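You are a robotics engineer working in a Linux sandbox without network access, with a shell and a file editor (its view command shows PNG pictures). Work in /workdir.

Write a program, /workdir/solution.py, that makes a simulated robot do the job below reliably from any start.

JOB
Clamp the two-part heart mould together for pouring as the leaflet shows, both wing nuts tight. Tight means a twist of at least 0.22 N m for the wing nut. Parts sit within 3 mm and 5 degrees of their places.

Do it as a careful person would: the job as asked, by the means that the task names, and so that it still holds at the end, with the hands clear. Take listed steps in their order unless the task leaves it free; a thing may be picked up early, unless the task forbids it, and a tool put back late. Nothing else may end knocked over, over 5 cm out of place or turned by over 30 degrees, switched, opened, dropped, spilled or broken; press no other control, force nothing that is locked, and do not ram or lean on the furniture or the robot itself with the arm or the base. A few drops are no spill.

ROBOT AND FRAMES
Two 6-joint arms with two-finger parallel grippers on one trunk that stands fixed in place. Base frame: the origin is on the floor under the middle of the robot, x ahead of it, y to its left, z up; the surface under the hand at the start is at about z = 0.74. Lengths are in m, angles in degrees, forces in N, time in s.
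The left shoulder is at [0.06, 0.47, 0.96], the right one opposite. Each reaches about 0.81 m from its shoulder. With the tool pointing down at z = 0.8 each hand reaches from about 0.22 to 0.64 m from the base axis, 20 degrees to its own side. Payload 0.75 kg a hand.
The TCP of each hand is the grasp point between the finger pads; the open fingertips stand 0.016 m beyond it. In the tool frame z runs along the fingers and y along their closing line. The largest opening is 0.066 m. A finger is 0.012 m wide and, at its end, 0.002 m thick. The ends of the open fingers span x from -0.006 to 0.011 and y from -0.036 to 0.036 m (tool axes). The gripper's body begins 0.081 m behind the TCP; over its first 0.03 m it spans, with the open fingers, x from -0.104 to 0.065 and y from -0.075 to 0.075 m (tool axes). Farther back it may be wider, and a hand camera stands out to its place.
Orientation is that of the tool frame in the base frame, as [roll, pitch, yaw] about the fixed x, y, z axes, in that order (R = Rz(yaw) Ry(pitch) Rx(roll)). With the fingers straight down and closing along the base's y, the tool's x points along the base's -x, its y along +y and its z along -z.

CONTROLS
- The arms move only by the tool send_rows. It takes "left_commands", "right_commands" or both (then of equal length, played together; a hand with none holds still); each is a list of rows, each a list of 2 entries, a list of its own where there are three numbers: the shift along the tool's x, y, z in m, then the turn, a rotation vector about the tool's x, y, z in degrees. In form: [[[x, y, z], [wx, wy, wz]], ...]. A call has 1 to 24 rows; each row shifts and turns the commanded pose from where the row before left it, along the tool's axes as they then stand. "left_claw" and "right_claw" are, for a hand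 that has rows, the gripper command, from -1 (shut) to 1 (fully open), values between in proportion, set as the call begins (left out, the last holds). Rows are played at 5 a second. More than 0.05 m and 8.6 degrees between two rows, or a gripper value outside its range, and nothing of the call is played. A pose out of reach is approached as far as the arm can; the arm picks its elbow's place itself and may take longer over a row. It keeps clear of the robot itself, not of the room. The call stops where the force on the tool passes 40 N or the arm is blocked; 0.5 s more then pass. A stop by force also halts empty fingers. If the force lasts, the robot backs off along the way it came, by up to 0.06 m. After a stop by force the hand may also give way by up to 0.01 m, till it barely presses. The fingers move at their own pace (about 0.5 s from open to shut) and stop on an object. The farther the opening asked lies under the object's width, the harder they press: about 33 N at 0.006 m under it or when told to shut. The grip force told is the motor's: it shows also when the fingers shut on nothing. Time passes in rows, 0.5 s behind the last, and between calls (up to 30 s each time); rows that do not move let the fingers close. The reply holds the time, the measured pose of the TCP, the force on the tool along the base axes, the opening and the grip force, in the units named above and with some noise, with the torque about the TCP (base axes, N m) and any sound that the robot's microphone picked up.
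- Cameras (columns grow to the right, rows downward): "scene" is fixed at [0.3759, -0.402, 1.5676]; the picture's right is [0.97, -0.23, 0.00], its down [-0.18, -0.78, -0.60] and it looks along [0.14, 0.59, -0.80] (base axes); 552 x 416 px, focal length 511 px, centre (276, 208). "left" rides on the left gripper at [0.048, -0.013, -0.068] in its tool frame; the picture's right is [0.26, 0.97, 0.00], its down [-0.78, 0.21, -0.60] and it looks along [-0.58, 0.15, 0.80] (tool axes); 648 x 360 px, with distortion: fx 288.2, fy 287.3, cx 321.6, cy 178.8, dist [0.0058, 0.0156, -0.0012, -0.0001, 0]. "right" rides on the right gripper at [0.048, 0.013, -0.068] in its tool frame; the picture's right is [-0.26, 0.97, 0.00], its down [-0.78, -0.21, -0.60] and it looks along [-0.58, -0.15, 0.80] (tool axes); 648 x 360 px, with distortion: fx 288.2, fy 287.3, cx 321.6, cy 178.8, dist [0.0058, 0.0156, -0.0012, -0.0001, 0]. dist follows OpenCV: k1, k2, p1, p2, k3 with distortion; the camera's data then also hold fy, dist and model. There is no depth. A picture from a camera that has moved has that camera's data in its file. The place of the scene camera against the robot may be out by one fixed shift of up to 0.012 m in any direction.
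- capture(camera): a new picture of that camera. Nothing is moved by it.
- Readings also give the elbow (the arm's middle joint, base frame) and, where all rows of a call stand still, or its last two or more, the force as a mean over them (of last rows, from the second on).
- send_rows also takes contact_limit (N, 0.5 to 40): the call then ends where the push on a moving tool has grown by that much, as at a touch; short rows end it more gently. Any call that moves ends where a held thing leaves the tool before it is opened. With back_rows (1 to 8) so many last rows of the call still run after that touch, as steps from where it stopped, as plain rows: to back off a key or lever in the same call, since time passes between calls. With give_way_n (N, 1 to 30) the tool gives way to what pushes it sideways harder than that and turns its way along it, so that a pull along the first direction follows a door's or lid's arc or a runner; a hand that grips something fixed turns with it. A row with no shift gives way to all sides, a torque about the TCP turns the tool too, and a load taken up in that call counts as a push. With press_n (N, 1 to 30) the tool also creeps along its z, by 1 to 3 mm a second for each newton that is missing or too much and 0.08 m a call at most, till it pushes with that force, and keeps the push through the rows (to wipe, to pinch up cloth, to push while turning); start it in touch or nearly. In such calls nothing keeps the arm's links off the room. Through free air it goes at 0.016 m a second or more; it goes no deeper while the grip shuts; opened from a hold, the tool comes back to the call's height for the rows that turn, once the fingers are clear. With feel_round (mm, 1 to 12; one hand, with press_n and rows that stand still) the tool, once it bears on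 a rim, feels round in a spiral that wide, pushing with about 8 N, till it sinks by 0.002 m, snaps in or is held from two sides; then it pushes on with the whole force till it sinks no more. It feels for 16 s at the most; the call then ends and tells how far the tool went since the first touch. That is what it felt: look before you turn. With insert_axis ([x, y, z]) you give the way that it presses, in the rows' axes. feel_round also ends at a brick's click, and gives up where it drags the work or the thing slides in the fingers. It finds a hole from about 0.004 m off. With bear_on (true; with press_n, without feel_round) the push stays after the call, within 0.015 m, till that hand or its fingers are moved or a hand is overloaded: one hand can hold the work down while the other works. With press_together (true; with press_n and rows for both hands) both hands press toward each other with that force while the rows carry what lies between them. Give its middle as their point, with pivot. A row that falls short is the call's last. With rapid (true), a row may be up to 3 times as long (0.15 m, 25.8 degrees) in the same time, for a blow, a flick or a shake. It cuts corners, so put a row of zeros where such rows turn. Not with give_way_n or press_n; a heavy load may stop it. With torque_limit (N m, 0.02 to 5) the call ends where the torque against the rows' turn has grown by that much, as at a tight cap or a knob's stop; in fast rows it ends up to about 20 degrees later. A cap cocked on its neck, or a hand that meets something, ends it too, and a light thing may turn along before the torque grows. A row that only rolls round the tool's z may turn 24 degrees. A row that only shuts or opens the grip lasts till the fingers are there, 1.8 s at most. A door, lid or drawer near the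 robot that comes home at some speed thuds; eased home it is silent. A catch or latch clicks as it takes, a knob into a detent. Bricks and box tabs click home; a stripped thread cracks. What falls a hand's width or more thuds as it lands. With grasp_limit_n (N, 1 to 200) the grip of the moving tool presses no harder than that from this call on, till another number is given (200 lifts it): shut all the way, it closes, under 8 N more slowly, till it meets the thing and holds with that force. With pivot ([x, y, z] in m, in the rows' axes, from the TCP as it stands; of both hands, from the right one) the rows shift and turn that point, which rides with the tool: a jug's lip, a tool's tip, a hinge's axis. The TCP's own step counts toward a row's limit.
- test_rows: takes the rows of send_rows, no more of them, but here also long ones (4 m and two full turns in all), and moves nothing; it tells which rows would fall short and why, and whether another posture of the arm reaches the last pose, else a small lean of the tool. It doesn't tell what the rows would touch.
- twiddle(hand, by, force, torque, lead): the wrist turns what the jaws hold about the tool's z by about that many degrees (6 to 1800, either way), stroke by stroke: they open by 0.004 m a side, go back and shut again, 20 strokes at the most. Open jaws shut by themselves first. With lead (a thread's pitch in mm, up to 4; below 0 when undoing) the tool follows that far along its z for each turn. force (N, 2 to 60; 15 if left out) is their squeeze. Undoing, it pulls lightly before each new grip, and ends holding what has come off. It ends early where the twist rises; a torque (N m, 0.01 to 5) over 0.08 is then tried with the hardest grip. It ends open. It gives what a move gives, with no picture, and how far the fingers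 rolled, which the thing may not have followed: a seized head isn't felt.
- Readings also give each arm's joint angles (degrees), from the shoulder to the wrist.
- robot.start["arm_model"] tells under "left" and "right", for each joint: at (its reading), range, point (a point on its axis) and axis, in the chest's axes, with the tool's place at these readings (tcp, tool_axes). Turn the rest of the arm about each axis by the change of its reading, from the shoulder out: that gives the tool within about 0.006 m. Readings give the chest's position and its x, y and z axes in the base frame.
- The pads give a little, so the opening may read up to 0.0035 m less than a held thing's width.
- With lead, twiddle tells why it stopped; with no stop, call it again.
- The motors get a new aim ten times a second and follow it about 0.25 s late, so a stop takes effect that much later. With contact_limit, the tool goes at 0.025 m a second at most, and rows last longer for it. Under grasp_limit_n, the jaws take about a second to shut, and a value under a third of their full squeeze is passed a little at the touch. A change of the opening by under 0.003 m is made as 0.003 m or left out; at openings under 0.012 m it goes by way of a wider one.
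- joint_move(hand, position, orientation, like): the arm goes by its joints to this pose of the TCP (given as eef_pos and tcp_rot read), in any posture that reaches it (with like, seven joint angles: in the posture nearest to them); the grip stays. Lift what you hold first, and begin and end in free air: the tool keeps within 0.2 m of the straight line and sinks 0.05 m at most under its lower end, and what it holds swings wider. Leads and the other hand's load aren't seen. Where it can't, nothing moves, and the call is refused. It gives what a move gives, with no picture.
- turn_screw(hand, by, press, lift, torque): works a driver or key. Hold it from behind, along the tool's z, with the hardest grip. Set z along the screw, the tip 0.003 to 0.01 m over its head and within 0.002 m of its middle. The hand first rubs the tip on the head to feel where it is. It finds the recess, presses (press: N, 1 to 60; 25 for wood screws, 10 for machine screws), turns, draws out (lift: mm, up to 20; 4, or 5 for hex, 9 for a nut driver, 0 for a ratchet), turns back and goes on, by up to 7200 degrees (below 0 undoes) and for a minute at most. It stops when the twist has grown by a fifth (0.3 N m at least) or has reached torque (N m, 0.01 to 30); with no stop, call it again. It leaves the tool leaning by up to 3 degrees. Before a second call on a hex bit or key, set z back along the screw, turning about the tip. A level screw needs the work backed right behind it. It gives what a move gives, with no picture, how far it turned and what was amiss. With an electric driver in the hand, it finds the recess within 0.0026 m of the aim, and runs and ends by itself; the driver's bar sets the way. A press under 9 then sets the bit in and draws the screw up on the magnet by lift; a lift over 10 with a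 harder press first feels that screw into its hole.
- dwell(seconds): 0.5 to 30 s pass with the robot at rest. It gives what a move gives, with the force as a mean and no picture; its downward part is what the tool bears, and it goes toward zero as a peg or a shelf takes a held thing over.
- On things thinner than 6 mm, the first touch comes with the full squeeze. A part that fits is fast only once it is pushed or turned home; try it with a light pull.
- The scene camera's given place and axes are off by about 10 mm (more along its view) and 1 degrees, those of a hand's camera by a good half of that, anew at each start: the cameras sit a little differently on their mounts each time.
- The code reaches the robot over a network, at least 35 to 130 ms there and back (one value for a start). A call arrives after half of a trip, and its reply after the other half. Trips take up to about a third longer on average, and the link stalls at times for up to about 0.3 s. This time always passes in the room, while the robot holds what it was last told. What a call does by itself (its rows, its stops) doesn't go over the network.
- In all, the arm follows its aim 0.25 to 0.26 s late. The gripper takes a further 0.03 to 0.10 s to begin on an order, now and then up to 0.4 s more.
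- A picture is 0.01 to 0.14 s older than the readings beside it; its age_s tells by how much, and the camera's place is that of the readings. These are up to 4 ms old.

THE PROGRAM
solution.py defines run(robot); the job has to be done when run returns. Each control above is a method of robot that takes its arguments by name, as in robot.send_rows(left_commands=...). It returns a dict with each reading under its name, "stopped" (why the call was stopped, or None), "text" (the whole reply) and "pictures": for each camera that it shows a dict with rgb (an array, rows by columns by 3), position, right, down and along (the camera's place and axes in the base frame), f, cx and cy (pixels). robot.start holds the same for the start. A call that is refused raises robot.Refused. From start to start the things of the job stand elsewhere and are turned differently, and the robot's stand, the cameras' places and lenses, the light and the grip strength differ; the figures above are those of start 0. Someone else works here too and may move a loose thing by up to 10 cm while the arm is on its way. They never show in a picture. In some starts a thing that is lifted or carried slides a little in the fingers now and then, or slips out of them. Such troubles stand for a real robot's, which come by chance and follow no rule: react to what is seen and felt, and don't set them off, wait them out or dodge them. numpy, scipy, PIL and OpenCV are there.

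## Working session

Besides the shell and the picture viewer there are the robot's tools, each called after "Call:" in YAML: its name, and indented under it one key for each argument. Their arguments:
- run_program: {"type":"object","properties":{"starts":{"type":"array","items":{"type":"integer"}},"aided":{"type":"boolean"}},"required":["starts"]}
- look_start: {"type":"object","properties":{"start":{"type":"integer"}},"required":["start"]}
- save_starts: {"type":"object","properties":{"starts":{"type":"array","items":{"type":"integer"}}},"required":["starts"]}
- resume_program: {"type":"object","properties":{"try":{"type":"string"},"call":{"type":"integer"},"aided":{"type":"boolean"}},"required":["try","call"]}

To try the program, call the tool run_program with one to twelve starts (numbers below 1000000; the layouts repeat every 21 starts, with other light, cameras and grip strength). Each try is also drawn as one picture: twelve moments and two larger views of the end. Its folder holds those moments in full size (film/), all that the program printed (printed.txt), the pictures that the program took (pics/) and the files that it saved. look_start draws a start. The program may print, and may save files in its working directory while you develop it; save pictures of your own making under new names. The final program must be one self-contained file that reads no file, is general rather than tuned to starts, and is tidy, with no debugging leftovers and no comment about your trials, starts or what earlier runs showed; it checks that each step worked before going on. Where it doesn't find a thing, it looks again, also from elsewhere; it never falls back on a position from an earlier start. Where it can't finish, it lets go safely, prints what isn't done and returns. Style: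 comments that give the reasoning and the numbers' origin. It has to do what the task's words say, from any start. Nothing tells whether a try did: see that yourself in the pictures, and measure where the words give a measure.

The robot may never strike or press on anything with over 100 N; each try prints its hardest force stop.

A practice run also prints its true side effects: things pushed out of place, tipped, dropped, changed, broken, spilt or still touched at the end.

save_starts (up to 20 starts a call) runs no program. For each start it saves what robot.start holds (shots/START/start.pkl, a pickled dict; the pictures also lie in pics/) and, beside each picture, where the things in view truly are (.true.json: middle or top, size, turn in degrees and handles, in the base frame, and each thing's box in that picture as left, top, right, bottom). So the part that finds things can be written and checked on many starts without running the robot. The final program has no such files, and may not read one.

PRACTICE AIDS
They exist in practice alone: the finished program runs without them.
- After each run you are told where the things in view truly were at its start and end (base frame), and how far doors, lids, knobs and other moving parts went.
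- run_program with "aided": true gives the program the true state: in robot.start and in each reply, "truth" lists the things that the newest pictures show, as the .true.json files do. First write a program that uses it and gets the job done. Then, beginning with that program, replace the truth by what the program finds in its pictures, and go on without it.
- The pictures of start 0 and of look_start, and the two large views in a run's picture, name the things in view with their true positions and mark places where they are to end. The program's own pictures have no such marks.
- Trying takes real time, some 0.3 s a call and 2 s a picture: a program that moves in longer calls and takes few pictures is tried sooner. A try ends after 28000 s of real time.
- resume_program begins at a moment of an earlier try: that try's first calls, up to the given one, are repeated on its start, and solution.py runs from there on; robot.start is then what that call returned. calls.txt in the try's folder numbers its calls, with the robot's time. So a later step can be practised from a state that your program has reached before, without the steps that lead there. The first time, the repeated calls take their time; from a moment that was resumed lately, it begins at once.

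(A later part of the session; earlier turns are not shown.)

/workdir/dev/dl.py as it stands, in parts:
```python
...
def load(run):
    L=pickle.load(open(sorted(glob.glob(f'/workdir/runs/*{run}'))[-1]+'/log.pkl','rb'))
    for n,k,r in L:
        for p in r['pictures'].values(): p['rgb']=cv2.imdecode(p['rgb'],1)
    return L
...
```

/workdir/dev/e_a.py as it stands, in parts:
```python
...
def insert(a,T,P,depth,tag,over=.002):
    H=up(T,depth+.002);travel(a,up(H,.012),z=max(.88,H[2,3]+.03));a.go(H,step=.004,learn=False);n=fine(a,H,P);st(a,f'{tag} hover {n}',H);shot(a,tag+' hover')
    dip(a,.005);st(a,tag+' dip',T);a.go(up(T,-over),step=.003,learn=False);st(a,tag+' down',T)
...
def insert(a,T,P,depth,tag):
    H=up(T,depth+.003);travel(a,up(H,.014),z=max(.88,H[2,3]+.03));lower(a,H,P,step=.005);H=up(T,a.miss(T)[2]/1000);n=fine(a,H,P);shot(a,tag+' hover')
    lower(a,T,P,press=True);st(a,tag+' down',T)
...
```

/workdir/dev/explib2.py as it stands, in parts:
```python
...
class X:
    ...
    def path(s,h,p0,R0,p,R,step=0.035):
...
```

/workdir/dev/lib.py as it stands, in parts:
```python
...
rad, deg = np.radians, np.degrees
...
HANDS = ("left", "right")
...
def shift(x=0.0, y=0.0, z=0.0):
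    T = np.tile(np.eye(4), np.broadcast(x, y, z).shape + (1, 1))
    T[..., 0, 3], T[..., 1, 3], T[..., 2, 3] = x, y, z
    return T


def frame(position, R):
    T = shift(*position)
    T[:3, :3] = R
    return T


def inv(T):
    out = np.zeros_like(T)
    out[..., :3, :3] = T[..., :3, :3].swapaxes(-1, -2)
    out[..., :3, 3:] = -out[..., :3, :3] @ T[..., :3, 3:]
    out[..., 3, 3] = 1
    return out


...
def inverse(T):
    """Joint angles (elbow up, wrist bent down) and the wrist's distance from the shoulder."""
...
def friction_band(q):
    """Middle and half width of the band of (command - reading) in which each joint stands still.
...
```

View /workdir/start0/pics/000_scene.png

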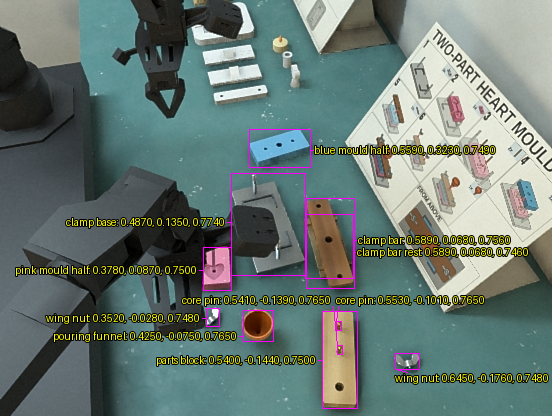

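```bash
cd /workdir/dev; cat tv.py; cat rec.py; cat dl.py; cat mot.py; cat build.sh; python3 -c "
import json
L=json.load(open('layouts2.json'))
for l in ['4','11','12','13','17']:
    print(l,[(t['name'][:10],[round(x,3) for x in t['centre'][:2]],round(t['yaw'])) for t in L[l]])
"
```

```text
# offline replay of the survey data
import sys,time,pickle
from lib import *
import dl
from montage import montage
np.set_printoptions(precision=2,suppress=True,linewidth=170)
NAME={'clamp base':'base','pink mould half':'pink','blue mould half':'blue','clamp bar':'bar','parts block':'block','pouring funnel':'funnel','wing nut':'nut','core pin':'pin'}
def rpose(S,h): return frame(S[h+'_eef_pos'],Rotation.from_euler('xyz',S[h+'_tcp_rot'],degrees=True).as_matrix())
def cam(p): return frame(p['position'],Rotation.from_matrix(np.c_[p['right'],p['down'],p['along']]).as_matrix())
SH={'left':shift(.06,.47,.96),'right':shift(.06,-.47,.96)}
CEN=dict(base=34.5,pink=10,blue=9,bar=4,block=10,funnel=25,nut=10.5,pin=17)
def draw(pic,sc=1.0,label=''):
    im=cv2.resize(np.clip(pic.rgb[...,::-1]*(.6+.4*pic.clear[...,None]),0,255).astype(np.uint8),None,fx=sc,fy=sc,interpolation=cv2.INTER_CUBIC)
    for n,s in pic.sightings.items():
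        if s.count:
            for u,m in zip(*s.marks): cv2.circle(im,tuple(np.round(((u+.5)*sc-.5)*8).astype(int)),6,(0,255,0) if m>.5 else (0,0,255),-1,cv2.LINE_AA,3)
            u=s.marks[0].mean(0)*sc;cv2.putText(im,f'{n} {s.support:.2f}',(int(u[0])-20,int(u[1])-15),0,.45,(0,255,255) if s.trusted() else (0,0,255),1)
    cv2.putText(im,label,(4,14),0,.5,(255,255,255),1);return im
def errs(W,truth):
    out={}
    for n in W.things():
        k=kind_of(n)
        if k=='rest': continue
        T=W.where(n);c=apply(T,np.array([[0,0,CEN[k]*MM]]))[0]
        C=[t for t in truth if NAME.get(t['name'])==k]
        if not C: continue
        t=min(C,key=lambda t:np.linalg.norm(c-t['centre']));yaw=deg(np.arctan2(T[1,0],T[0,0]))
        per=360 if k in('block','nut') else 180
        out[n]=np.r_[(c-t['centre'])*1e3,0 if k in ROUND else (yaw-t['yaw']+per/2)%per-per/2,deg(np.arccos(min(T[2,2],1)))-t['tilt']]
    return out
PICS=[]
def replay(run,show=None,verbose=False):
    L=dl.load(run);S=L[0][2];mounts={h:inv(rpose(S,h))@cam(S['pictures'][h]) for h in HANDS}
    W=World(SH,mounts);ims=[];truth={};t0=time.time();k=0
    for n,kw,r in L[1:]:
        for t in r.get('truth',[]): truth[t['name'],round(t['centre'][0],2),round(t['centre'][1],2)]=t
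        if 't' in r: last=r
        for h in HANDS:
            if h in r['pictures']:
                p=r['pictures'][h];q=inverse(inv(SH[h])@cam(p)@inv(mounts[h]))[0]
                if last[h+'_joint angles'][5]<0: q[3]-=np.pi*np.sign(q[3]);q[4]*=-1;q[5]-=np.pi*np.sign(q[5])
                W.moved(h,q)
                pic=W.see(h,p,[n for n in THINGS if n not in PINS+('rest',)])
                if 'block' in W.pose and 'pin 1' not in W.pose:
                    for nm,x in zip(PINS,(-45,-5)): W.put(nm,'block',shift(x*MM,0,8*MM),spread([.3,.3,.2],[1,1,1]))
                if verbose: print(k,h,{n:(round(float(s.support),2),s.count,round(s.surprise)) for n,s in pic.sightings.items() if s.count})
                if k==5: first=errs(W,list(truth.values()))
                ims.append(draw(pic,1,str(k)));k+=1;PICS.append((run,pic))
    e=errs(W,list(truth.values()));m=np.median(np.array(list(e.values())),0)*[1,1,0,0,0];e={n:v-m for n,v in e.items()};print(m[:2],end=' ')
    print(run,f'{(time.time()-t0)/k:.1f}s/pic','missing after survey',[n for n in THINGS[:-1] if n not in first],'end',[n for n in THINGS[:-1] if n not in e],'max',np.abs(np.array(list(e.values()))).max(0),{n:v for n,v in e.items() if np.abs(v).max()>2})
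    if show: montage([ims[i] for i in show],'/workdir/view/a.png',3,.85)
    return W
if __name__=='__main__':
    if len(sys.argv)>1: replay('030_start'+sys.argv[1],eval(sys.argv[2]),True)
    else:
        C={}
        for r in dl.D30:
            PICS.clear();replay(r)
            for _,pic in PICS:
                for n,s in pic.sightings.items():
                    if s.support>.45 and s.count>30:
                        P,N,K,V=contour(shape_of(n),s.pose,pic);u=pic.project(apply(s.pose,P));ok=V&(K==OUTLINE)
                        for key,sg in((kind_of(n),-1),('out',1.5)): C.setdefault(key,[]).append(np.stack([pic.sample(m,u[ok]+sg*2*N[ok]) for m in(pic.red,pic.blue,pic.bright)],-1)[::2])
        pickle.dump(C,open('col.pkl','wb'))

# ---- development recorder
import pickle
class Rec:
    def __init__(s,robot): s.r=robot;s.start=robot.start;s.Refused=robot.Refused;s.log=[('start',{},s.pack(robot.start))]
    def pack(s,rep):
        rep=dict(rep);rep['pictures']={k:{**p,'rgb':cv2.imencode('.png',p['rgb'])[1]} for k,p in (rep.get('pictures') or {}).items()};return rep
    def __getattr__(s,name):
        def f(**k):
            try: rep=getattr(s.r,name)(**k)
            except s.Refused as e: s.log.append((name,k,{'refused':str(e),'pictures':{}}));raise
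            s.log.append((name,k,s.pack(rep)));return rep
        return f
    def save(s): pickle.dump(s.log,open('log.pkl','wb'))
import pickle,cv2,glob
def load(run):
    L=pickle.load(open(sorted(glob.glob(f'/workdir/runs/*{run}'))[-1]+'/log.pkl','rb'))
    for n,k,r in L:
        for p in r['pictures'].values(): p['rgb']=cv2.imdecode(p['rgb'],1)
    return L
D30=[f'030_start{s}' for s in (42,44,45,46,49,50,53,54,55,56,58,61)]
import numpy as np, pickle, cv2
from scipy.spatial.transform import Rotation as Rot
UP=np.hypot(.3,.06);KN=np.arctan2(.06,.3);FO=.3;HAND=.1998
SH={'left':np.array([.06,.47,.96]),'right':np.array([.06,-.47,.96])}
rad=np.radians;deg=np.degrees
def Rx(a): c,s=np.cos(a),np.sin(a);return np.array([[1.,0,0],[0,c,-s],[0,s,c]])
def Rz(a): c,s=np.cos(a),np.sin(a);return np.array([[c,-s,0],[s,c,0],[0,0,1.]])
def Ry(a): c,s=np.cos(a),np.sin(a);return np.array([[c,0,s],[0,1.,0],[-s,0,c]])
def frame(p=(0,0,0),R=None):
    T=np.eye(4);T[:3,3]=p
    if R is not None:T[:3,:3]=R
    return T
def inv(T): return frame(-T[:3,:3].T@T[:3,3],T[:3,:3].T)
def apply(T,P): return P@T[:3,:3].T+T[:3,3]
def twist(v): return frame(v[:3],Rot.from_rotvec(v[3:]).as_matrix())
def untwist(T): return np.r_[T[:3,3],Rot.from_matrix(T[:3,:3]).as_rotvec()]
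def wrap(a): return (a+np.pi)%(2*np.pi)-np.pi
def fk(q):
    R1=Rz(q[0]);R3=R1@Ry(q[1]+q[2])
    W=R1@Ry(q[1]+KN)[:,2]*UP+R3[:,2]*FO
    R=R3@Rz(q[3])@Ry(q[4])@Rz(q[5])
    return frame(W+R[:,2]*HAND,R)
def ik(T):
    R=T[:3,:3];W=T[:3,3]-R[:,2]*HAND;d=np.linalg.norm(W)
    a1=np.arctan2(W[1],W[0]);el=np.arctan2(np.hypot(W[0],W[1]),W[2])
    b=np.arccos(np.clip((UP**2+d*d-FO**2)/(2*UP*d),-1,1));c=np.arccos(np.clip((FO**2+d*d-UP**2)/(2*FO*d),-1,1))
    a2=el-b-KN;a3=el+c-a2
    M=(Rz(a1)@Ry(a2+a3)).T@R
    g=1
    return np.array([a1,a2,a3,np.arctan2(g*M[1,2],g*M[0,2]),g*np.arccos(M[2,2]),np.arctan2(g*M[2,1],-g*M[2,0])])
def grav(q):
    R1=Rz(q[0]);R3=R1@Ry(q[1]+q[2]);E=R1@Ry(q[1]+KN)[:,2]*UP;W=E+R3[:,2]*FO
    R4=R3@Rz(q[3]);R=R4@Ry(q[4])@Rz(q[5])
    P=[np.zeros(3),np.zeros(3),E,W,W,W];A=[np.array([0,0,1.]),R1[:,1],R1[:,1],R3[:,2],R4[:,1],R[:,2]]
    ms=[(.8,E*.65,1),(.32,E+(W-E)*.35,2),(.41,E+(W-E)*.8,3),(.11,W+R[:,2]*.04,4),(.6,W+R[:,2]*.11+R[:,0]*.005,5)]
    return np.array([sum(np.cross(c-P[j],[0,0,-9.81*m])@A[j] for m,c,k in ms if k>=j) for j in range(6)])
def down(yaw=0,pitch=0,roll=0): return Rz(rad(yaw))@Ry(-rad(pitch))@Rx(rad(roll))@np.diag([-1.,1,-1])
def reach(h,T): return np.linalg.norm(T[:3,3]-T[:3,2]*HAND-SH[h])
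LOG=[];OUT=open('out.txt','w')
def say(*a): print(*a,file=OUT,flush=True)
np.set_printoptions(precision=2,suppress=True,linewidth=200)
class Arm:
    def __init__(s,robot,h,cal=None):
        s.r=robot;s.h=h;s.rep=robot.start;s.cal=np.zeros(12) if cal is None else np.array(cal)
        s.bias=np.zeros((2,6));s.read(robot.start);s.cmd=None;s.tag=''
    def read(s,rep):
        s.rep=rep;s.q=ik(frame(np.array(rep[s.h+'_eef_pos'])-SH[s.h],Rot.from_euler('xyz',rep[s.h+'_tcp_rot'],degrees=True).as_matrix()))
        s.width=rep[s.h+'_grip_width']
    def tool(s,q=None): return frame(SH[s.h])@twist(s.cal[6:])@fk((s.q if q is None else q)+s.cal[:6])
    def joints(s,T): return ik(inv(frame(SH[s.h])@twist(s.cal[6:]))@T)-s.cal[:6]
    def edges(s,q):
        g=grav(q);mid=-g*rad([0,.145,.17,1.6,.8,0]);half=rad([.12,.25,.2,.12,.25,.12])+np.abs(g)*rad([0,.075,.07,0,0,0])
        return np.array([mid-half,mid+half])+s.bias
    def call(s,name,**k):
        q0=s.q;rep=getattr(s.r,name)(**k);s.read(rep)
        LOG.append(dict(name=name,tag=s.tag,h=s.h,q0=q0,q=s.q,cmd=s.cmd,rep={k:v for k,v in rep.items() if k not in('pictures','truth')}))
        assert 'out of reach' not in rep['text'],rep['text']
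        return rep
    def jump(s,q):
        e=s.edges(q);s.cmd=q+np.where(q>s.q,e[1],e[0]);T=frame(SH[s.h])@fk(s.cmd)
        return s.call('joint_move',hand=s.h,position=T[:3,3].tolist(),orientation=Rot.from_matrix(T[:3,:3]).as_euler('xyz',degrees=True).tolist())
    def rows(s,cmds):
        out=[];c=s.cmd
        for q in cmds:
            n=1
            while True:
                T=[fk(c+(q-c)*t) for t in np.linspace(0,1,n+1)];R=[untwist(inv(a)@b) for a,b in zip(T,T[1:])]
                if all(np.linalg.norm(r[:3])<.049 and np.linalg.norm(r[3:])<rad(8.5) for r in R): break
                n+=1
            out+=[([r[:3].tolist(),deg(r[3:]).tolist()],c+(q-c)*(i+1)/n) for i,r in enumerate(R)];c=q
        return out
    def play(s,path,hold=1,claw=None,learn=True,tol=rad(.03),**k):
        cmds=[];prev=s.q;off=s.cmd-s.q;way=np.zeros(6)
        for q in path:
            e=s.edges(q);d=np.where(np.abs(q-prev)>tol,np.sign(q-prev),0)
            off=np.where(d>0,e[1],np.where(d<0,e[0],np.clip(off,e[0],e[1])));way=np.where(d!=0,d,way);prev=np.where(d!=0,q,prev);cmds.append(prev+off)
        rows=s.rows(cmds+[cmds[-1] if cmds else s.cmd]*hold);q0=s.q
        if claw is not None:k[s.h+'_claw']=claw
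        for i in range(0,len(rows),24):
            s.cmd=rows[i:i+24][-1][1];rep=s.call('send_rows',**{s.h+'_commands':[r for r,c in rows[i:i+24]]},**k)
            if rep['stopped']: say('STOP',rep['stopped']);return rep
        LOG[-1].update(way=way,goal=prev)
        if learn:
            err=s.cmd-s.q-s.edges(s.q)
            for j in np.flatnonzero(way):
                i=int(way[j]>0);moved=abs(s.q[j]-q0[j])>rad(.04)
                if moved: s.bias[i,j]+=.7*err[i,j]
                else: s.bias[i,j]+=max(err[i,j]*way[j],0)*way[j]
        return rep
    def line(s,T,step=.03,turn=7,T0=None,q0=None):
        T0=s.tool() if T0 is None else T0;q0=s.joints(T0);q1=s.joints(T);v=Rot.from_matrix(T0[:3,:3].T@T[:3,:3]).as_rotvec()
        n=int(max(1,np.ceil(np.linalg.norm(T[:3,3]-T0[:3,3])/step),np.ceil(deg(np.abs(q1-q0)[3:].max())/turn)));P=[]
        for t in np.linspace(0,1,n+1)[1:]:
            R=s.tool(q0+(q1-q0)*t)[:3,:3] if deg(np.linalg.norm(v))>20 or abs(q1[5]-q0[5])>1 else T0[:3,:3]@Rot.from_rotvec(v*t).as_matrix()
            P.append(s.joints(frame(T0[:3,3]+(T[:3,3]-T0[:3,3])*t,R)))
        return P
    def miss(s,T):
        A=s.tool();return np.r_[(A[:3,3]-T[:3,3])*1000,deg(Rot.from_matrix(A[:3,:3]@T[:3,:3].T).as_rotvec())]
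    def go(s,T,step=.03,**k): return s.play(s.line(T,step),**k)
    def settle(s,T,tol=.4,n=5):
        for i in range(n):
            m=s.miss(T)
            if np.hypot(*m[:2])<tol and abs(m[2])<2*tol and np.abs(m[3:]).max()<.5: break
            s.play([s.joints(T)])
        return s.miss(T)
    def claw(s,width,hold=3,**k): return s.play([],hold=hold,claw=float(np.clip(width/.033-1,-1,1)),learn=False,**k)
    def cap(s,cam=None):
        rep=s.r.capture(camera=cam or s.h);p=rep['pictures'][cam or s.h]
        LOG.append(dict(name='capture',tag=s.tag,h=s.h,cam=cam or s.h,q=s.q,width=s.width,pic={**p,'rgb':cv2.imencode('.png',p['rgb'])[1]},truth=rep.get('truth')));return rep
def save(): pickle.dump(LOG,open('log.pkl','wb'))
#!/bin/bash
cd /workdir/dev; cat src/*.py > lib.py
4 [('clamp base', [0.362, -0.111], 174), ('pink mould', [0.449, 0.196], -87), ('blue mould', [0.576, 0.112], 131), ('clamp bar', [0.622, -0.165], -81), ('pouring fu', [0.389, -0.241], -139), ('wing nut', [0.43, 0.02], 6), ('wing nut', [0.513, -0.383], -99), ('parts bloc', [0.518, -0.265], -77), ('clamp bar ', [0.622, -0.165], -81), ('cottage ri', [0.514, 0.31], -90), ('core pin', [0.517, -0.26], -77)]
11 [('clamp base', [0.355, -0.049], -2), ('pink mould', [0.386, 0.21], -65), ('core pin', [0.555, -0.235], -108), ('core pin', [0.542, -0.273], -108), ('blue mould', [0.582, 0.161], -79), ('clamp bar', [0.64, -0.089], -60), ('pouring fu', [0.519, -0.097], 137), ('wing nut', [0.451, -0.277], -62), ('wing nut', [0.68, -0.271], 127), ('parts bloc', [0.54, -0.277], -108), ('clamp bar ', [0.64, -0.089], -60), ('cottage ri', [0.514, 0.311], -90), ('cottage ro', [0.514, 0.383], 90)]
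12 [('clamp base', [0.444, 0.001], -10), ('pink mould', [0.416, 0.188], 6), ('core pin', [0.528, -0.299], -89), ('core pin', [0.529, -0.339], -89), ('blue mould', [0.582, 0.202], 55), ('clamp bar', [0.623, -0.04], -89), ('pouring fu', [0.423, -0.135], -25), ('wing nut', [0.28, -0.255], -139), ('wing nut', [0.558, -0.146], 2), ('parts bloc', [0.529, -0.344], -89), ('cottage ri', [0.514, 0.31], -90), ('clamp bar ', [0.623, -0.04], -89), ('cottage ro', [0.514, 0.383], 90)]
13 [('clamp base', [0.514, 0.022], -102), ('pink mould', [0.45, 0.191], 10), ('core pin', [0.529, -0.233], -87), ('core pin', [0.531, -0.273], -87), ('blue mould', [0.596, 0.22], 99), ('clamp bar', [0.647, -0.066], -75), ('pouring fu', [0.365, -0.132], 170), ('wing nut', [0.599, -0.305], -99), ('wing nut', [0.451, -0.209], 173), ('cottage ri', [0.514, 0.36], -90), ('parts bloc', [0.531, -0.278], -87), ('cottage ro', [0.514, 0.433], 90), ('clamp bar ', [0.647, -0.066], -75)]
17 [('clamp base', [0.444, -0.038], 107), ('pink mould', [0.428, 0.147], 28), ('core pin', [0.689, -0.201], -86), ('core pin', [0.691, -0.241], -86), ('blue mould', [0.68, 0.208], 59), ('clamp bar', [0.652, -0.054], -74), ('pouring fu', [0.489, -0.223], -154), ('wing nut', [0.415, -0.376], 61), ('wing nut', [0.41, -0.271], 93), ('parts bloc', [0.692, -0.246], -86), ('clamp bar ', [0.652, -0.054], -74), ('cottage ri', [0.564, 0.36], -90)]
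```

```bash
cd /workdir/dev; cat e_a.py; echo -------; cat e_a9.py; echo ------; cat e_ramp.py; echo -----; cat ../shots/0/*scene*.true.json 2>/dev/null | head -c 1500; ls ../shots/0 ../shots/0/pics | head -20
```

```text
def flat(x,y,yaw,z=.74): return frame((x,y,z),Rz(yaw))
def up(T,dz): return frame(T[:3,3]+[0,0,dz],T[:3,:3])
def ok(a,T):
    q=deg(a.joints(T));return reach(a.h,T)<LIM[0] and abs(q[5])<168 and 22<q[4]<122 and abs(q[3])<100
def shot(a,tag,cam=None):
    a.tag=tag;r=a.cap(cam);say('  pic',len(LOG),tag,[(t['name'][:9],t['centre'],t['yaw'],t['tilt']) for t in r['truth'] if any(k in t['name'] for k in WATCH)]);return r['truth']
def st(a,tag,T=None): r=a.rep;say(tag,'t',r['t'],'miss',a.miss(T) if T is not None else a.tool()[:3,3]*1000,'w',a.width,'gf',r[a.h+'_grip_force'],'F',r[a.h+'_contact_force'],'M',r[a.h+'_ft_torque'],r['stopped'] or '',[l for l in r['text'].split('\n') if not l.startswith(('t:','left_','right_','chest','left j','right j'))])
def travel(a,T,z=.88,**k):
    A=a.tool();P=a.line(up(A,max(0,z-A[2,3])));B=up(T,max(0,z-T[2,3]));P+=a.line(B,T0=a.tool(P[-1]));P+=a.line(T,T0=B,step=.015);a.play(P,learn=False,**k)
def fine(a,T,P=np.zeros(3),tol=.0004,n=8):
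    for i in range(n):
        e=(apply(T,P)-apply(a.tool(),P))[:2]
        if np.linalg.norm(e)<tol: break
        if np.linalg.norm(e)>.0025 or np.abs(a.miss(T)[3:]).max()>1.2 or abs(a.miss(T)[2])>2.5: a.play([a.joints(T)],learn=False);continue
        J=np.array([(apply(a.tool(a.q+np.eye(6)[j]*1e-4),P)-apply(a.tool(),P))[:2]/1e-4 for j in (3,4)]).T
        d=np.linalg.solve(J.T@J+1e-4*np.eye(2),J.T@e);c=a.cmd.copy();c[3:5]+=d*1.0
        rows=a.rows([c]);a.cmd=c;a.call('send_rows',**{a.h+'_commands':[r for r,_ in rows]})
    return i
def dip(a,dz):
    d=(a.tool(a.q+[0,1e-4,0,0,0,0])[2,3]-a.tool()[2,3])/1e-4;c=a.cmd.copy();c[1]=a.q[1]+a.edges(a.q)[1,1]-dz/d
    rows=a.rows([c,c]);a.cmd=c;a.call('send_rows',**{a.h+'_commands':[r for r,_ in rows]})
def grasp(a,T,opening,tag,**k):
    travel(a,up(T,.025),claw=opening/.033-1);a.go(up(T,.012),step=.005,learn=False);fine(a,up(T,.012),tol=.0007);shot(a,tag+' hover');a.go(T,step=.004,learn=False);fine(a,T,tol=.0006);st(a,tag+' at',T)
    a.claw(0,**k);st(a,tag+' shut',T);G=a.tool();a.go(up(G,.05),step=.015,learn=False);st(a,tag+' lifted');shot(a,tag+' lifted');return G
def insert(a,T,P,depth,tag,over=.002):
    H=up(T,depth+.002);travel(a,up(H,.012),z=max(.88,H[2,3]+.03));a.go(H,step=.004,learn=False);n=fine(a,H,P);st(a,f'{tag} hover {n}',H);shot(a,tag+' hover')
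    dip(a,.005);st(a,tag+' dip',T);a.go(up(T,-over),step=.003,learn=False);st(a,tag+' down',T)
def release(a,w,tag):
    a.claw(w);A=a.tool();a.go(frame(A[:3,3]-A[:3,2]*.06,A[:3,:3]),step=.012,learn=False);return shot(a,tag+' released')
def setup(robot):
    s=KEY[tuple(robot.start['pictures']['scene']['position'].round(3).tolist())] if 'scene' in (robot.start.get('pictures') or {}) and robot.start['t']==0 else START
    A={h:Arm(robot,h,CAL[s,h][0]) for h in SH};return s,A,{n:flat(*o,z=.752 if n=='bar' else .74) for n,o in OBJ[s].items()}
def home(a):
    T=frame((.25,SH[a.h][1]*.9,1.02),down(0))
    a.jump(a.joints(T)) if a.cmd is None else travel(a,T)
def best(a,Ts): return min(Ts,key=lambda T:(not ok(a,T),abs(a.joints(T)[5])))
FLIP=frame(R=Rz(np.pi))
def boxg(th,ztip,flip=0,x0=0):
    th=rad(th);b=np.array([np.sin(th),0,np.cos(th)]);x=np.array([np.cos(th),0,-np.sin(th)])*(1-2*flip);R=np.c_[x,np.cross(-b,x),-b]
    return frame(np.array([x0,0,ztip+.005*abs(np.sin(th))])+b*.016-x*.003,R)
def pick(a,A,B,Gs):
    C=[(G,f) for G in Gs for f in (np.eye(4),FLIP) if ok(a,A@G) and ok(a,up(A@G,.05)) and ok(a,B@f@G) and ok(a,up(B@f@G,.06))]
    G,f=min(C,key=lambda c:-c[0][2,2]*-5+abs(a.joints(A@c[0])[5]-a.joints(B@c[1]@c[0])[5])*.02);return G,B@f
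def move(a,A,B,Gs,opening,depth,tag,rel,centre=True):
    G,B=pick(a,A,B,Gs);Tg=grasp(a,A@G,opening,tag);H=inv(Tg)@A;H=frame(R=H[:3,:3],p=[H[0,3],inv(G)[1,3],H[2,3]])
    insert(a,B@inv(H),H[:3,3],depth,tag);return release(a,rel,tag)

LIM=[.57]
def push(a,dq,hold=1):
    c=a.cmd+dq;rows=a.rows([c]*hold);a.cmd=c;a.call('send_rows',**{a.h+'_commands':[r for r,_ in rows]})
def lower(a,T,P=np.zeros(3),step=.003,tol=.001,log=None,press=False):
    stall=0;tr=[]
    for i in range(30):
        left=apply(a.tool(),P)[2]-apply(T,P)[2]
        if left<tol and not press or stall==3: break
        if stall: push(a,rad([0,.22,.12,0,0,0]))
        else: a.play([a.joints(up(T,max(left-step,-.001 if not press else -1)))],learn=False,hold=0)
        now=apply(a.tool(),P)-apply(T,P);stall=stall+1 if left-now[2]<.0007 else 0;tr.append(tuple((now*1000).round(1).tolist()))
    say('   lower',tr);return left
def grasp(a,T,opening,tag,**k):
    travel(a,up(T,.025),claw=opening/.033-1);a.go(up(T,.014),step=.005,learn=False);fine(a,up(T,.014),tol=.0007);lower(a,T,step=.005);fine(a,up(T,a.miss(T)[2]/1000),tol=.0007);st(a,tag+' at',T)
    a.claw(0,**k);G=a.tool();a.go(up(G,.05),step=.015,learn=False);say('   w',a.width);shot(a,tag+' lifted');return G
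def insert(a,T,P,depth,tag):
    H=up(T,depth+.003);travel(a,up(H,.014),z=max(.88,H[2,3]+.03));lower(a,H,P,step=.005);H=up(T,a.miss(T)[2]/1000);n=fine(a,H,P);shot(a,tag+' hover')
    lower(a,T,P,press=True);st(a,tag+' down',T)
def seen(a,A,name,z0):
    travel(a,max((T for T in (frame(A[:3,3]+[0,0,.15]-Rz(rad(y))@[d,0,0],down(y)) for y in (-30,0,30) for d in (.05,.1,.15)) if ok(a,T)),key=lambda T:T[0,3]))
    for t in a.cap()['truth']:
        if t['name']==name and np.hypot(*(A[:2,3]-t['centre'][:2]))>.002: say('moved',t);return flat(*t['centre'][:2],rad(t['yaw']),A[2,3])
    return A
def roll(a,d,claw=None,pre=0,**k):
    n=int(np.ceil(abs(d)/23));a.cmd=a.cmd+rad([0,0,0,0,0,d])
    if claw is not None:k[a.h+'_claw']=claw/.033-1
    r=a.call('send_rows',**{a.h+'_commands':[[[0,0,0],[0,0,0]]]*pre+[[[0,0,0],[0,0,d/n]]]*n},**k)
    if r['stopped']: a.cmd=a.q.copy()
    return r
-------
def turn(a,S,wing,n,step):
    T=station(a,S,0,wing);travel(a,up(T,.04),claw=.052/.033-1);lower(a,T,step=.005)
    q=a.joints(T);c=q+a.edges(q).mean(0)+rad([0,.12,.1,0,0,0]);jm(a,c);say(deg(q),reach(a.h,T))
    for i in range(n):
        a.claw(.022,hold=1);jm(a,c+rad([0,0,0,0,0,25]));tr=[];big=0
        for k in np.arange(25+step,min(224,170-deg(c[5])),step):
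            r=jm(a,c+rad([0,0,0,0,0,k]));M=a.tool()[:3,2]@r[a.h+'_ft_torque'];tr.append((k,round(M,2),round(deg(a.cmd-a.q)[5],1),round(a.width*1000,1)))
            ex=[l for l in r['text'].split('\n') if not l.startswith(('t:','left_','right_','chest','left j','right j'))]
            if ex: say(ex)
            if abs(M)>.18: say('   ',k,a.miss(T)[:3]);shot(a,'hard')
            if abs(M)>.5 or np.hypot(*a.miss(T)[:2])>8: big=1;break
        say(i,a.miss(T)[:3],[tuple(map(float,t)) for t in tr]);shot(a,'t')
        c[5]+=rad(k-223)
        if big: jm(a,a.cmd-rad([0,0,0,0,0,12]))
        a.claw(.052,hold=1)
        if big: break
        jm(a,c)
    jm(a,a.joints(up(a.tool(),.05)));shot(a,'off');home(a)
def run(robot):
    try:
        s,A,O=setup(robot);a=A['right'];home(a);home(A['left'])
        turn(A['left'],np.array([.384,.090,.811]),97,4,11)
        t=[t for t in a.cap('scene')['truth'] if t['name']=='wing nut' and t['centre'][1]<0][0]
        turn(a,np.array([*t['centre'][:2],.811]),t['yaw'],1,4)
        F=flat(.651,-.238,0);F[:3,:3]=Rz(np.arctan2(*(F[:3,3]-SH['right'])[1::-1]));WATCH[:]=['funnel']
        Q=flat(.376,.013,0,.779);Q[:3,:3]=Rz(np.arctan2(*(Q[:3,3]-SH['right'])[1::-1]))
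        move(a,F,Q,[boxg(-th,.036,1) for th in (0,5,10,15,20,25,30)],.066,.019,'funnel',.066);home(a);shot(a,'end','scene')
    finally: save()
------
def raw(a,dq,hold=0,tag=''):
    a.tag=tag;rows=a.rows([a.cmd+rad(dq)]*(1+hold));a.cmd=rows[-1][1];a.call('send_rows',**{a.h+'_commands':[r for r,c in rows]})
def run(robot):
    try:
        a=Arm(robot,'right');a.jump(a.joints(frame((.42,-.2,.92),down(20))))
        s=np.array([1,1,1,1,-1,1.])
        raw(a,s*3,2)
        for i in range(8): raw(a,s*0,1,'zero')
        for i in range(50): raw(a,s*.04,1,'up')
        for i in range(8): raw(a,s*0,1,'zero')
        for i in range(25): raw(a,s*.2,1,'up2')
        for i in range(60): raw(a,-s*.06,1,'dn')
    finally: save()
-----
../shots/0:
pics
start.pkl

../shots/0/pics:
000_left.json
000_left.png
000_left.true.json
000_right.json
000_right.png
000_right.true.json
000_scene.json
000_scene.png
000_scene.true.json
```

```bash
cd /workdir; cat solution.py | tail -45; ls runs | tail -5; cat runs/030_start42/calls.txt | head -20; cat runs/030_start42/printed.txt | tail; python3 -c "
import sys;sys.path.insert(0,'dev')
import dl
L=dl.load('030_start42')
for n,k,r in L[:6]: print(n,k,{a:b for a,b in r.items() if a not in ('pictures','truth','arm_model')},list(r['pictures']));print()
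" | cut -c1-1500
```

```text
    return middle, half

# ---- development recorder
import pickle
class Rec:
    def __init__(s,robot): s.r=robot;s.start=robot.start;s.Refused=robot.Refused;s.log=[('start',{},s.pack(robot.start))]
    def pack(s,rep):
        rep=dict(rep);rep['pictures']={k:{**p,'rgb':cv2.imencode('.png',p['rgb'])[1]} for k,p in (rep.get('pictures') or {}).items()};return rep
    def __getattr__(s,name):
        def f(**k):
            try: rep=getattr(s.r,name)(**k)
            except s.Refused as e: s.log.append((name,k,{'refused':str(e),'pictures':{}}));raise
            s.log.append((name,k,s.pack(rep)));return rep
        return f
    def save(s): pickle.dump(s.log,open('log.pkl','wb'))
SH={'left':shift(.06,.47,.96),'right':shift(.06,-.47,.96)}
def goto(r,h,T,free=False):
    q,d=inverse(inv(SH[h])@T);m,hw=friction_band(q);c=q+m;F=SH[h]@forward(c);c=deg(c)
    r.joint_move(hand=h,position=F[:3,3].tolist(),orientation=Rotation.from_matrix(F[:3,:3]).as_euler('xyz',degrees=True).tolist(),like=[c[0],c[1],0.,*c[2:]])
def ok(h,T):
    q,d=inverse(inv(SH[h])@T);q=deg(q);return d<.58 and 20<q[4]<120 and abs(q[3])<80 and abs(q[5])<168
def run(robot):
    r=Rec(robot);rng=np.random.default_rng(int(robot.start['pictures']['scene']['f']*1000))
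    try:
        park=lambda h:goto(r,h,pointing_down(.27,.43*(1 if h=='left' else -1),1.02,0))
        park('left');park('right');seen={}
        def cap(c):
            for t in r.capture(camera=c)['truth']: seen[t['name'],round(t['centre'][0],2),round(t['centre'][1],2)]=t
        cap('scene')
        for h,s in (('right',1),('left',-1)):
            for x,y,yaw in ((.26,-.27,60),(.46,-.26,60),(.36,-.14,-15)): goto(r,h,pointing_down(x,y*s,1.,yaw*s,-10));cap(h)
            park(h)
        for h in ('right','left'):
            for t in list(seen.values()):
                if not any(k in t['name'] for k in ('nut','funnel','base','half','block')) and t['name']!='clamp bar': continue
                c=np.array(t['centre']);c[2]=t['foot_top_z'][1]
                if np.linalg.norm(c-SH[h][:3,3])>np.linalg.norm(c-SH['left' if h=='right' else 'right'][:3,3]): continue
                for k in range(300):
                    T=shift(*c)@turn(2,rng.uniform(-3.2,3.2))@turn(1,np.pi+rad(rng.uniform(-1,1)*(20+k/12)))
                    if ok(h,T@shift(z=-.06)) and ok(h,T@shift(z=-.13)): break
                else: continue
                goto(r,h,T@shift(z=-.14));cap(h)
                if 'nut' in t['name'] or 'block' in t['name'] or 'funnel' in t['name']: goto(r,h,T@shift(z=-.075));cap(h);goto(r,h,T@shift(z=-.14))
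            park(h)
    finally: r.save()
030_start54
030_start55
030_start56
030_start58
030_start61
1 1.6 s joint_move
2 3.4 s joint_move
3 3.4 s capture
4 4.9 s joint_move
5 5.0 s capture
6 6.6 s joint_move
7 6.7 s capture
8 8.6 s joint_move
9 8.7 s capture
10 10.4 s joint_move
11 11.9 s joint_move
12 12.0 s capture
13 13.6 s joint_move
14 13.6 s capture
15 15.5 s joint_move
16 15.6 s capture
17 17.4 s joint_move
18 19.3 s joint_move
19 19.4 s capture
20 20.4 s joint_move
start {} {'stopped': None, 'text': 't: 0.0\nleft_eef_pos: [0.3729, 0.1852, 1.0016]\nleft_tcp_rot: [179.5, -0.6, 179.9]\nleft_contact_force: [-0.4, 0.5, 0.5]\nleft_ft_torque: [0.02, 0.0, 0.01]\nleft_grip_width: 0.066\nleft_grip_force: 0.1\nleft_joint angles: [42.3, 13.5, 0.0, 83.5, 0.1, 83.8, 42.2]\nleft_elbow: [0.1549, 0.3841, 1.238]\nright_eef_pos: [0.2704, -0.1022, 1.0671]\nright_tcp_rot: [-179.3, -0.3, -179.8]\nright_contact_force: [0.1, -0.6, -0.1]\nright_ft_torque: [0.03, 0.01, 0.0]\nright_grip_width: 0.066\nright_grip_force: 0.2\nright_joint angles: [60.3, 13.5, 0.0, 71.0, 0.0, 96.4, 60.0]\nright_elbow: [0.1228, -0.3591, 1.2382]\nchest position: [0.0001, -0.0001, 0.96]\nchest axes: [[1.0, 0.0, 0.0], [0.0, 1.0, 0.0], [0.0, 0.0, 1.0]]', 't': 0.0, 'left_eef_pos': [0.3729, 0.1852, 1.0016], 'left_tcp_rot': [179.5, -0.6, 179.9], 'left_contact_force': [-0.4, 0.5, 0.5], 'left_ft_torque': [0.02, 0.0, 0.01], 'left_grip_width': 0.066, 'left_grip_force': 0.1, 'left_joint angles': [42.3, 13.5, 0.0, 83.5, 0.1, 83.8, 42.2], 'left_elbow': [0.1549, 0.3841, 1.238], 'right_eef_pos': [0.2704, -0.1022, 1.0671], 'right_tcp_rot': [-179.3, -0.3, -179.8], 'right_contact_force': [0.1, -0.6, -0.1], 'right_ft_torque': [0.03, 0.01, 0.0], 'right_grip_width': 0.066, 'right_grip_force': 0.2, 'right_joint angles': [60.3, 13.5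, 0.0, 71.0, 0.0, 96.4, 60.0], 'right_elbow': [0.1228, -0.3591, 1.2382], 'chest position': [0.0001, -0.0001, 0.96], 'chest axes': [[1.0, 0.0, 0.0], [0.0, 1.0, 0.0], [0.0, 0.0, 1.0]

joint_move {'hand': 'left', 'position': [0.2720047654720446, 0.42961813991008674, 1.0239369167813233], 'orientation': [-179.84577180248934, 0.8096431640408364, -179.99891028658496], 'like': [np.float64(-10.784297867562595), np.float64(-27.54835673211409), 0.0, np.float64(123.29133201340008), np.float64(1.3215829014489507e-15), np.float64(83.4328240109263), np.float64(-10.784297867562595)]} {'stopped': None, 'text': 't: 1.6\nleft_eef_pos: [0.2731, 0.4287, 1.0209]\nleft_tcp_rot: [179.9, 0.2, -179.9]\nleft_contact_force: [4.2, -0.7, 1.2]\nleft_ft_torque: [0.03, -0.2, 0.0]\nleft_grip_width: 0.066\nleft_grip_force: 0.2\nleft_joint angles: [11.0, -26.7, 0.0, 123.2, -0.1, 83.4, 11.1]\nleft_elbow: [-0.0198, 0.486, 1.255]\nright_eef_pos: [0.2704, -0.1022, 1.067]\nright_tcp_rot: [-179.3, -0.3, -179.8]\nright_contact_force: [0.6, 0.8, 0.5]\nright_ft_torque: [-0.03, 0.08, 0.0]\nright_grip_width: 0.066\nright_grip_force: 0.0\nright_joint angles: [60.3, 13.5, 0.0, 71.0, 0.0, 96.4, 60.0]\nright_elbow: [0.1228, -0.3591, 1.2382]\nchest position: [0.0001, -0.0001, 0.96]\nchest axes: [[1.0, 0.0001, 0.0], [-0.0001, 1.0, 0.0], [0.0, 0.0, 1.0]]', 't': 1.6, 'left_eef_pos': [0.2731, 0.4287, 1.0209], 'left_tcp_rot': [179.9, 0.2, -179.9], 'left_contact_force': [4.2, -0.7, 1.2], 'left_ft_torque': [0.03, -0.2, 0.0], 'left_grip_width': 0.066, 'left_grip_force': 0.2, 'left_joint angles': [11.0, -26.7, 0.0, 123.2, -0.1, 83.4, 11.1], 'left_elbow': [-0.0198, 0.486, 1.255], 'right_eef_pos': [0.2704, -0.1022, 

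joint_move {'hand': 'right', 'position': [0.2720047654720446, -0.42961813991008674, 1.0239369167813233], 'orientation': [179.84577180248934, 0.8096431640408364, 179.99891028658496], 'like': [np.float64(10.784297867562595), np.float64(-27.54835673211409), 0.0, np.float64(123.29133201340008), np.float64(-1.3215829014489507e-15), np.float64(83.4328240109263), np.float64(10.784297867562595)]} {'stopped': None, 'text': 't: 3.4\nleft_eef_pos: [0.2727, 0.4296, 1.0206]\nleft_tcp_rot: [179.9, 0.1, -179.9]\nleft_contact_force: [4.1, -1.6, 1.7]\nleft_ft_torque: [0.02, -0.21, 0.02]\nleft_grip_width: 0.066\nleft_grip_force: 0.1\nleft_joint angles: [10.8, -26.7, 0.0, 123.3, -0.1, 83.4, 10.9]\nleft_elbow: [-0.02, 0.4849, 1.255]\nright_eef_pos: [0.2724, -0.4289, 1.021]\nright_tcp_rot: [-180.0, -0.3, -179.9]\nright_contact_force: [5.3, 1.9, 2.4]\nright_ft_torque: [0.02, 0.19, -0.01]\nright_grip_width: 0.066\nright_grip_force: 0.0\nright_joint angles: [11.0, -26.5, 0.0, 123.1, 0.0, 83.8, 10.8]\nright_elbow: [-0.0191, -0.485, 1.255]\nchest position: [0.0001, -0.0001, 0.96]\nchest axes: [[1.0, -0.0001, 0.0], [0.0001, 1.0, 0.0], [0.0, 0.0, 1.0]]', 't': 3.4, 'left_eef_pos': [0.2727, 0.4296, 1.0206], 'left_tcp_rot': [179.9, 0.1, -179.9], 'left_contact_force': [4.1, -1.6, 1.7], 'left_ft_torque': [0.02, -0.21, 0.02], 'left_grip_width': 0.066, 'left_grip_force': 0.1, 'left_joint angles': [10.8, -26.7, 0.0, 123.3, -0.1, 83.4, 10.9], 'left_elbow': [-0.02, 0.4849, 1.255], 'right_eef_pos': [0.2724, -0.428

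capture {'camera': 'scene'} {'stopped': None, 'text': 'taken', 'taken': ''} ['scene']

joint_move {'hand': 'right', 'position': [0.261319230897516, -0.2688256010890613, 1.0051340939480045], 'orientation': [-179.728905687431, -9.061585469731405, -120.03911094822159], 'like': [np.float64(46.625895779360185), np.float64(-7.275598678358919), 0.0, np.float64(109.34809731439213), np.float64(-2.3496379183613425), np.float64(86.689605430479), np.float64(-13.041039118237386)]} {'stopped': None, 'text': 't: 4.9\nleft_eef_pos: [0.2724, 0.4297, 1.0205]\nleft_tcp_rot: [179.9, 0.1, -179.9]\nleft_contact_force: [4.7, -0.9, 0.5]\nleft_ft_torque: [0.06, -0.19, -0.03]\nleft_grip_width: 0.066\nleft_grip_force: 0.1\nleft_joint angles: [10.8, -26.8, 0.0, 123.4, -0.1, 83.4, 10.9]\nleft_elbow: [-0.02, 0.4849, 1.255]\nright_eef_pos: [0.2593, -0.2711, 1.001]\nright_tcp_rot: [179.9, -9.9, -120.1]\nright_contact_force: [-3.7, -4.4, -2.5]\nright_ft_torque: [0.18, -0.06, -0.02]\nright_grip_width: 0.066\nright_grip_force: 0.0\nright_joint angles: [46.5, -6.9, 0.0, 109.9, -2.2, 86.7, -13.1]\nright_elbow: [0.076, -0.453, 1.2651]\nchest position: [0.0001, -0.0001, 0.96]\nchest axes: [[1.0, 0.0, 0.0], [0.0, 1.0, 0.0], [0.0, 0.0, 1.0]]', 't': 4.9, 'left_eef_pos': [0.2724, 0.4297, 1.0205], 'left_tcp_rot': [179.9, 0.1, -179.9], 'left_contact_force': [4.7, -0.9, 0.5], 'left_ft_torque': [0.06, -0.19, -0.03], 'left_grip_width': 0.066, 'left_grip_force': 0.1, 'left_joint angles': [10.8, -26.8, 0.0, 123.4, -0.1, 83.4, 10.9], 'left_elbow': [-0.02, 0.4849, 1.255], 'right_eef_pos': [0.2593, -0.2711, 1.001

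capture {'camera': 'right'} {'stopped': None, 'text': 'taken', 'taken': ''} ['right']
```

```bash
cd /workdir; python3 - <<'E'
import json,pickle
t=json.load(open('shots/0/pics/000_scene.true.json'))
L=t if isinstance(t,list) else t.get('things',t)
for x in L:
    if 'rest' in x['name'] or 'funnel' in x['name'] or 'block' in x['name']: print(x)
S=pickle.load(open('shots/0/start.pkl','rb'))
print([k for k in S]); print(S['arm_model']['left'].keys() if isinstance(S['arm_model']['left'],dict) else S['arm_model']['left'])
print({k:v for k,v in S['arm_model']['left'].items()})
print({k:(v if k!='rgb' else 0) for k,v in S['pictures']['left'].items()})
E
grep -l "thud\|click" runs/*/printed.txt runs/*/out.txt 2>/dev/null | head; grep -h "stopped\|STOP" runs/*/out.txt | sort | uniq -c | sort -rn | head -8 | cut -c1-300
```

```text
{'name': 'pouring funnel', 'centre': [0.425, -0.075, 0.765], 'size': [0.048, 0.048, 0.05], 'yaw': 125.0, 'tilt': 0, 'foot_top_z': [0.74, 0.79], 'box': [243, 310, 273, 341]}
{'name': 'parts block', 'centre': [0.54, -0.144, 0.75], 'size': [0.15, 0.05, 0.02], 'yaw': -107.0, 'tilt': 0, 'foot_top_z': [0.74, 0.76], 'box': [322, 311, 357, 408]}
{'name': 'clamp bar rest', 'centre': [0.589, 0.068, 0.746], 'size': [0.13, 0.06, 0.012], 'yaw': -93.0, 'tilt': 0, 'foot_top_z': [0.74, 0.752], 'box': [305, 214, 353, 278]}
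['stopped', 'text', 't', 'left_eef_pos', 'left_tcp_rot', 'left_contact_force', 'left_ft_torque', 'left_grip_width', 'left_grip_force', 'left_joint angles', 'left_elbow', 'right_eef_pos', 'right_tcp_rot', 'right_contact_force', 'right_ft_torque', 'right_grip_width', 'right_grip_force', 'right_joint angles', 'right_elbow', 'chest position', 'chest axes', 'pictures', 'arm_model']
dict_keys(['at', 'range', 'point', 'axis', 'slides', 'tcp', 'tool_axes'])
{'at': [41.12, 9.26, 0.0, 82.18, 0.16, 89.4, 40.89], 'range': [[-175.0, 175.0], [-104.0, 70.0], [0.0, 0.0], [2.0, 178.0], [-175.0, 175.0], [-105.0, 126.0], [-175.0, 175.0]], 'point': [[0.06, 0.47, -0.048], [0.06, 0.47, 0.0], [0.06, 0.47, 0.0], [0.1407, 0.3996, 0.2865], [0.2913, 0.2681, 0.2815], [0.3666, 0.2024, 0.2789], [0.3652, 0.2032, 0.1742]], 'axis': [[0.0, 0.0, -1.0], [0.6576, 0.7534, 0.0], [0.0, 0.0, 0.0], [0.6576, 0.7534, 0.0], [-0.7531, 0.6574, 0.0252], [0.6575, 0.7534, -0.0028], [0.013, -0.0076, 0.9999]], 'slides': [False, False, False, False, False, False, False], 'tcp': [0.3641, 0.2039, 0.0792], 'tool_axes': [[-0.9999, 0.0031, 0.0122], [0.0032, 1.0, 0.0075], [-0.0122, 0.0076, -0.9999]]}
{'position': array([0.3175, 0.1919, 1.1069]), 'right': array([-0.2535,  0.9672,  0.0116]), 'down': array([0.7835, 0.1982, 0.589 ]), 'along': array([ 0.5674,  0.1583, -0.8081]), 'f': 288.2, 'cx': 321.6, 'cy': 178.8, 'fy': 287.3, 'dist': array([ 0.0058,  0.0156, -0.0012, -0.0001,  0.    ]), 'model': 'radial', 'age_s': 0.097, 'rgb': 0}
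      1 tw 720 J6 175 t 362.9 miss [371.82 -77.9  802.93] w 0.0655 gf 0.1 F [1.8, 2.7, -2.9] M [0.16, -0.18, 0.05] the force on the tool changed by as much as was asked; the commanded pose is now the measured one ['stopped: the force on the tool changed by as much as was asked; the commanded pose is
      1 tw 360 J6 174 t 315.3 miss [374.   -74.2  814.17] w 0.0151 gf 12.8 F [-2.8, -2.2, 1.1] M [0.09, -0.13, 0.02] the grip shut on nothing ['fingers rolled: 210.0', 'strokes: 2', 'stopped: the grip shut on nothing']
      1 tw 1440 J6 149 t 413.1 miss [376.16 -79.08 778.93] w 0.0505 gf 14.4 F [1.0, 1.1, 4.3] M [-0.08, -0.2, -0.1] the grip shut on nothing ['fingers rolled: 1.0', 'strokes: 1', 'stopped: the grip shut on nothing']
      1 bar dip t 216.2 miss [130.94  43.94 -51.96   4.64  10.23  45.97] w 0.0014 gf 0.0 F [-13.6, 11.0, 1.2] M [-0.2, -0.16, 0.08] stopped in row 5 (left hand): the force on the tool passed its limit at 42 N (the readings are from after the stop); the commanded pose is now the measured one ['stops 
      1 STOP stopped in row 6 (left hand): the force on the tool passed its limit at 40 N (the readings are from after the stop); the commanded pose is now the measured one
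      1 9 turned 222.8 t 370.9 miss [-1.92 -1.5  -2.37 -0.47  0.37 45.2 ] w 0.0226 gf 0.1 F [2.0, 2.5, 0.5] M [-0.17, 0.06, 0.04] stopped in row 13 (right hand): the held thing left the tool; the commanded pose is now the measured one ['stopped in row 13 (right hand): the held thing left the tool; t
      1 8 turned 26.2 t 359.6 miss [  2.12  -1.22  -1.71   0.33  -0.04 -26.91] w 0.0148 gf 33.0 F [2.8, 3.1, 0.8] M [-0.22, 0.19, -0.08] stopped in row 3 (right hand): the held thing left the tool; the commanded pose is now the measured one ['stopped in row 3 (right hand): the held thing left the to
      1 3 turned 222.8 t 504.9 miss [  2.48  -3.1   -0.34 -23.74 -31.96 131.1 ] w 0.0238 gf 0.1 F [-9.1, -13.9, -0.2] M [0.13, -0.16, 0.02] stopped in row 13 (right hand): the held thing left the tool; the commanded pose is now the measured one ['stopped in row 13 (right hand): the held thing left t
```

```bash
cd /workdir/dev; ./build.sh; cat > fr9.py <<'E'
from lib import *
import pickle,glob
np.set_printoptions(precision=2,suppress=True,linewidth=170)
SH={'left':shift(.06,.47,.96),'right':shift(.06,-.47,.96)}
def rpose(S,h): return frame(S[h+'_eef_pos'],Rotation.from_euler('xyz',S[h+'_tcp_rot'],degrees=True).as_matrix())
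def rq(S,h):
    q=inverse(inv(SH[h])@rpose(S,h))[0]
    if S[h+'_joint angles'][5]<0: q[3]-=np.pi*np.sign(q[3]);q[4]*=-1;q[5]-=np.pi*np.sign(q[5])
    return q
for d in sorted(glob.glob('../runs/030_start*')):
    L=pickle.load(open(d+'/log.pkl','rb'));last=L[0][2];R={h:[] for h in HANDS}
    for n,k,r in L[1:]:
        if n!='joint_move' or 't' not in r: continue
        h=k['hand'];c=rad(np.array(k['like'])[[0,1,3,4,5,6]]);q=rq(r,h);q0=rq(last,h);last=r
        m,hw=friction_band(q)
        if np.abs(c-q).max()>.2: continue
        R[h].append(np.r_[c-q-m,np.sign(q-q0)*hw*(np.abs(q-q0)>rad(1))])
    for h in ['right']:
        A=np.array(R[h]);out=[]
        for j in range(6):
            ok=A[:,6+j]!=0;X=np.c_[np.ones(ok.sum()),A[ok,6+j]];p=np.linalg.lstsq(X,A[ok,j],rcond=None)[0];out.append((deg(p[0]),p[1],deg(np.std(A[ok,j]-X@p))))
        o=np.array(out).T;print(d[-2:],len(A),'off',o[0],'gain',o[1],'sd',o[2])
E
OMP_NUM_THREADS=1 python3 fr9.py
```

```text
42 18 off [ 0.01 -0.09  0.1   0.    0.04  0.13] gain [-0.26  1.08  1.06  1.91  0.97  1.51] sd [0.12 0.11 0.17 0.1  0.21 0.12]
44 19 off [-0.   -0.12  0.18 -0.01 -0.07  0.03] gain [0.14 1.04 1.14 0.74 1.05 1.87] sd [0.18 0.1  0.14 0.1  0.21 0.19]
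45 20 off [-0.   -0.09  0.06  0.16  0.05  0.02] gain [0.35 1.12 1.23 1.86 1.09 2.19] sd [0.26 0.13 0.2  0.21 0.17 0.17]
46 17 off [ 0.   -0.13  0.14  0.01 -0.08 -0.03] gain [0.72 1.09 1.2  1.55 0.6  1.07] sd [0.19 0.1  0.13 0.1  0.18 0.17]
49 20 off [-0.01 -0.08  0.06  0.08  0.06  0.04] gain [0.55 1.04 0.9  0.91 0.56 1.32] sd [0.12 0.14 0.26 0.11 0.26 0.12]
50 19 off [-0.02 -0.03  0.04  0.08  0.1   0.06] gain [0.36 1.   1.22 1.37 0.91 1.57] sd [0.09 0.1  0.16 0.1  0.2  0.14]
53 20 off [-0.03 -0.1   0.18 -0.04 -0.04  0.05] gain [0.47 1.09 0.99 0.98 1.01 1.13] sd [0.12 0.11 0.17 0.11 0.13 0.18]
54 18 off [-0.01 -0.05  0.06  0.1  -0.01 -0.05] gain [0.62 1.08 1.36 0.59 0.73 1.11] sd [0.11 0.07 0.13 0.15 0.21 0.15]
55 19 off [-0.02 -0.05  0.05  0.14  0.08 -0.11] gain [0.8  1.01 1.26 1.57 1.13 1.39] sd [0.06 0.1  0.17 0.16 0.18 0.21]
56 18 off [-0.02 -0.1   0.04 -0.03  0.07 -0.04] gain [0.43 1.09 1.14 1.28 1.2  1.08] sd [0.11 0.1  0.17 0.07 0.13 0.11]
58 19 off [ 0.03 -0.08  0.1  -0.15  0.05  0.1 ] gain [ 0.84  1.1   1.01 -0.16  0.68  1.97] sd [0.11 0.09 0.18 0.07 0.18 0.27]
61 20 off [ 0.   -0.08  0.06 -0.02  0.06  0.05] gain [0.75 1.11 1.14 1.7  1.19 1.18] sd [0.1  0.09 0.14 0.17 0.17 0.16]
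```

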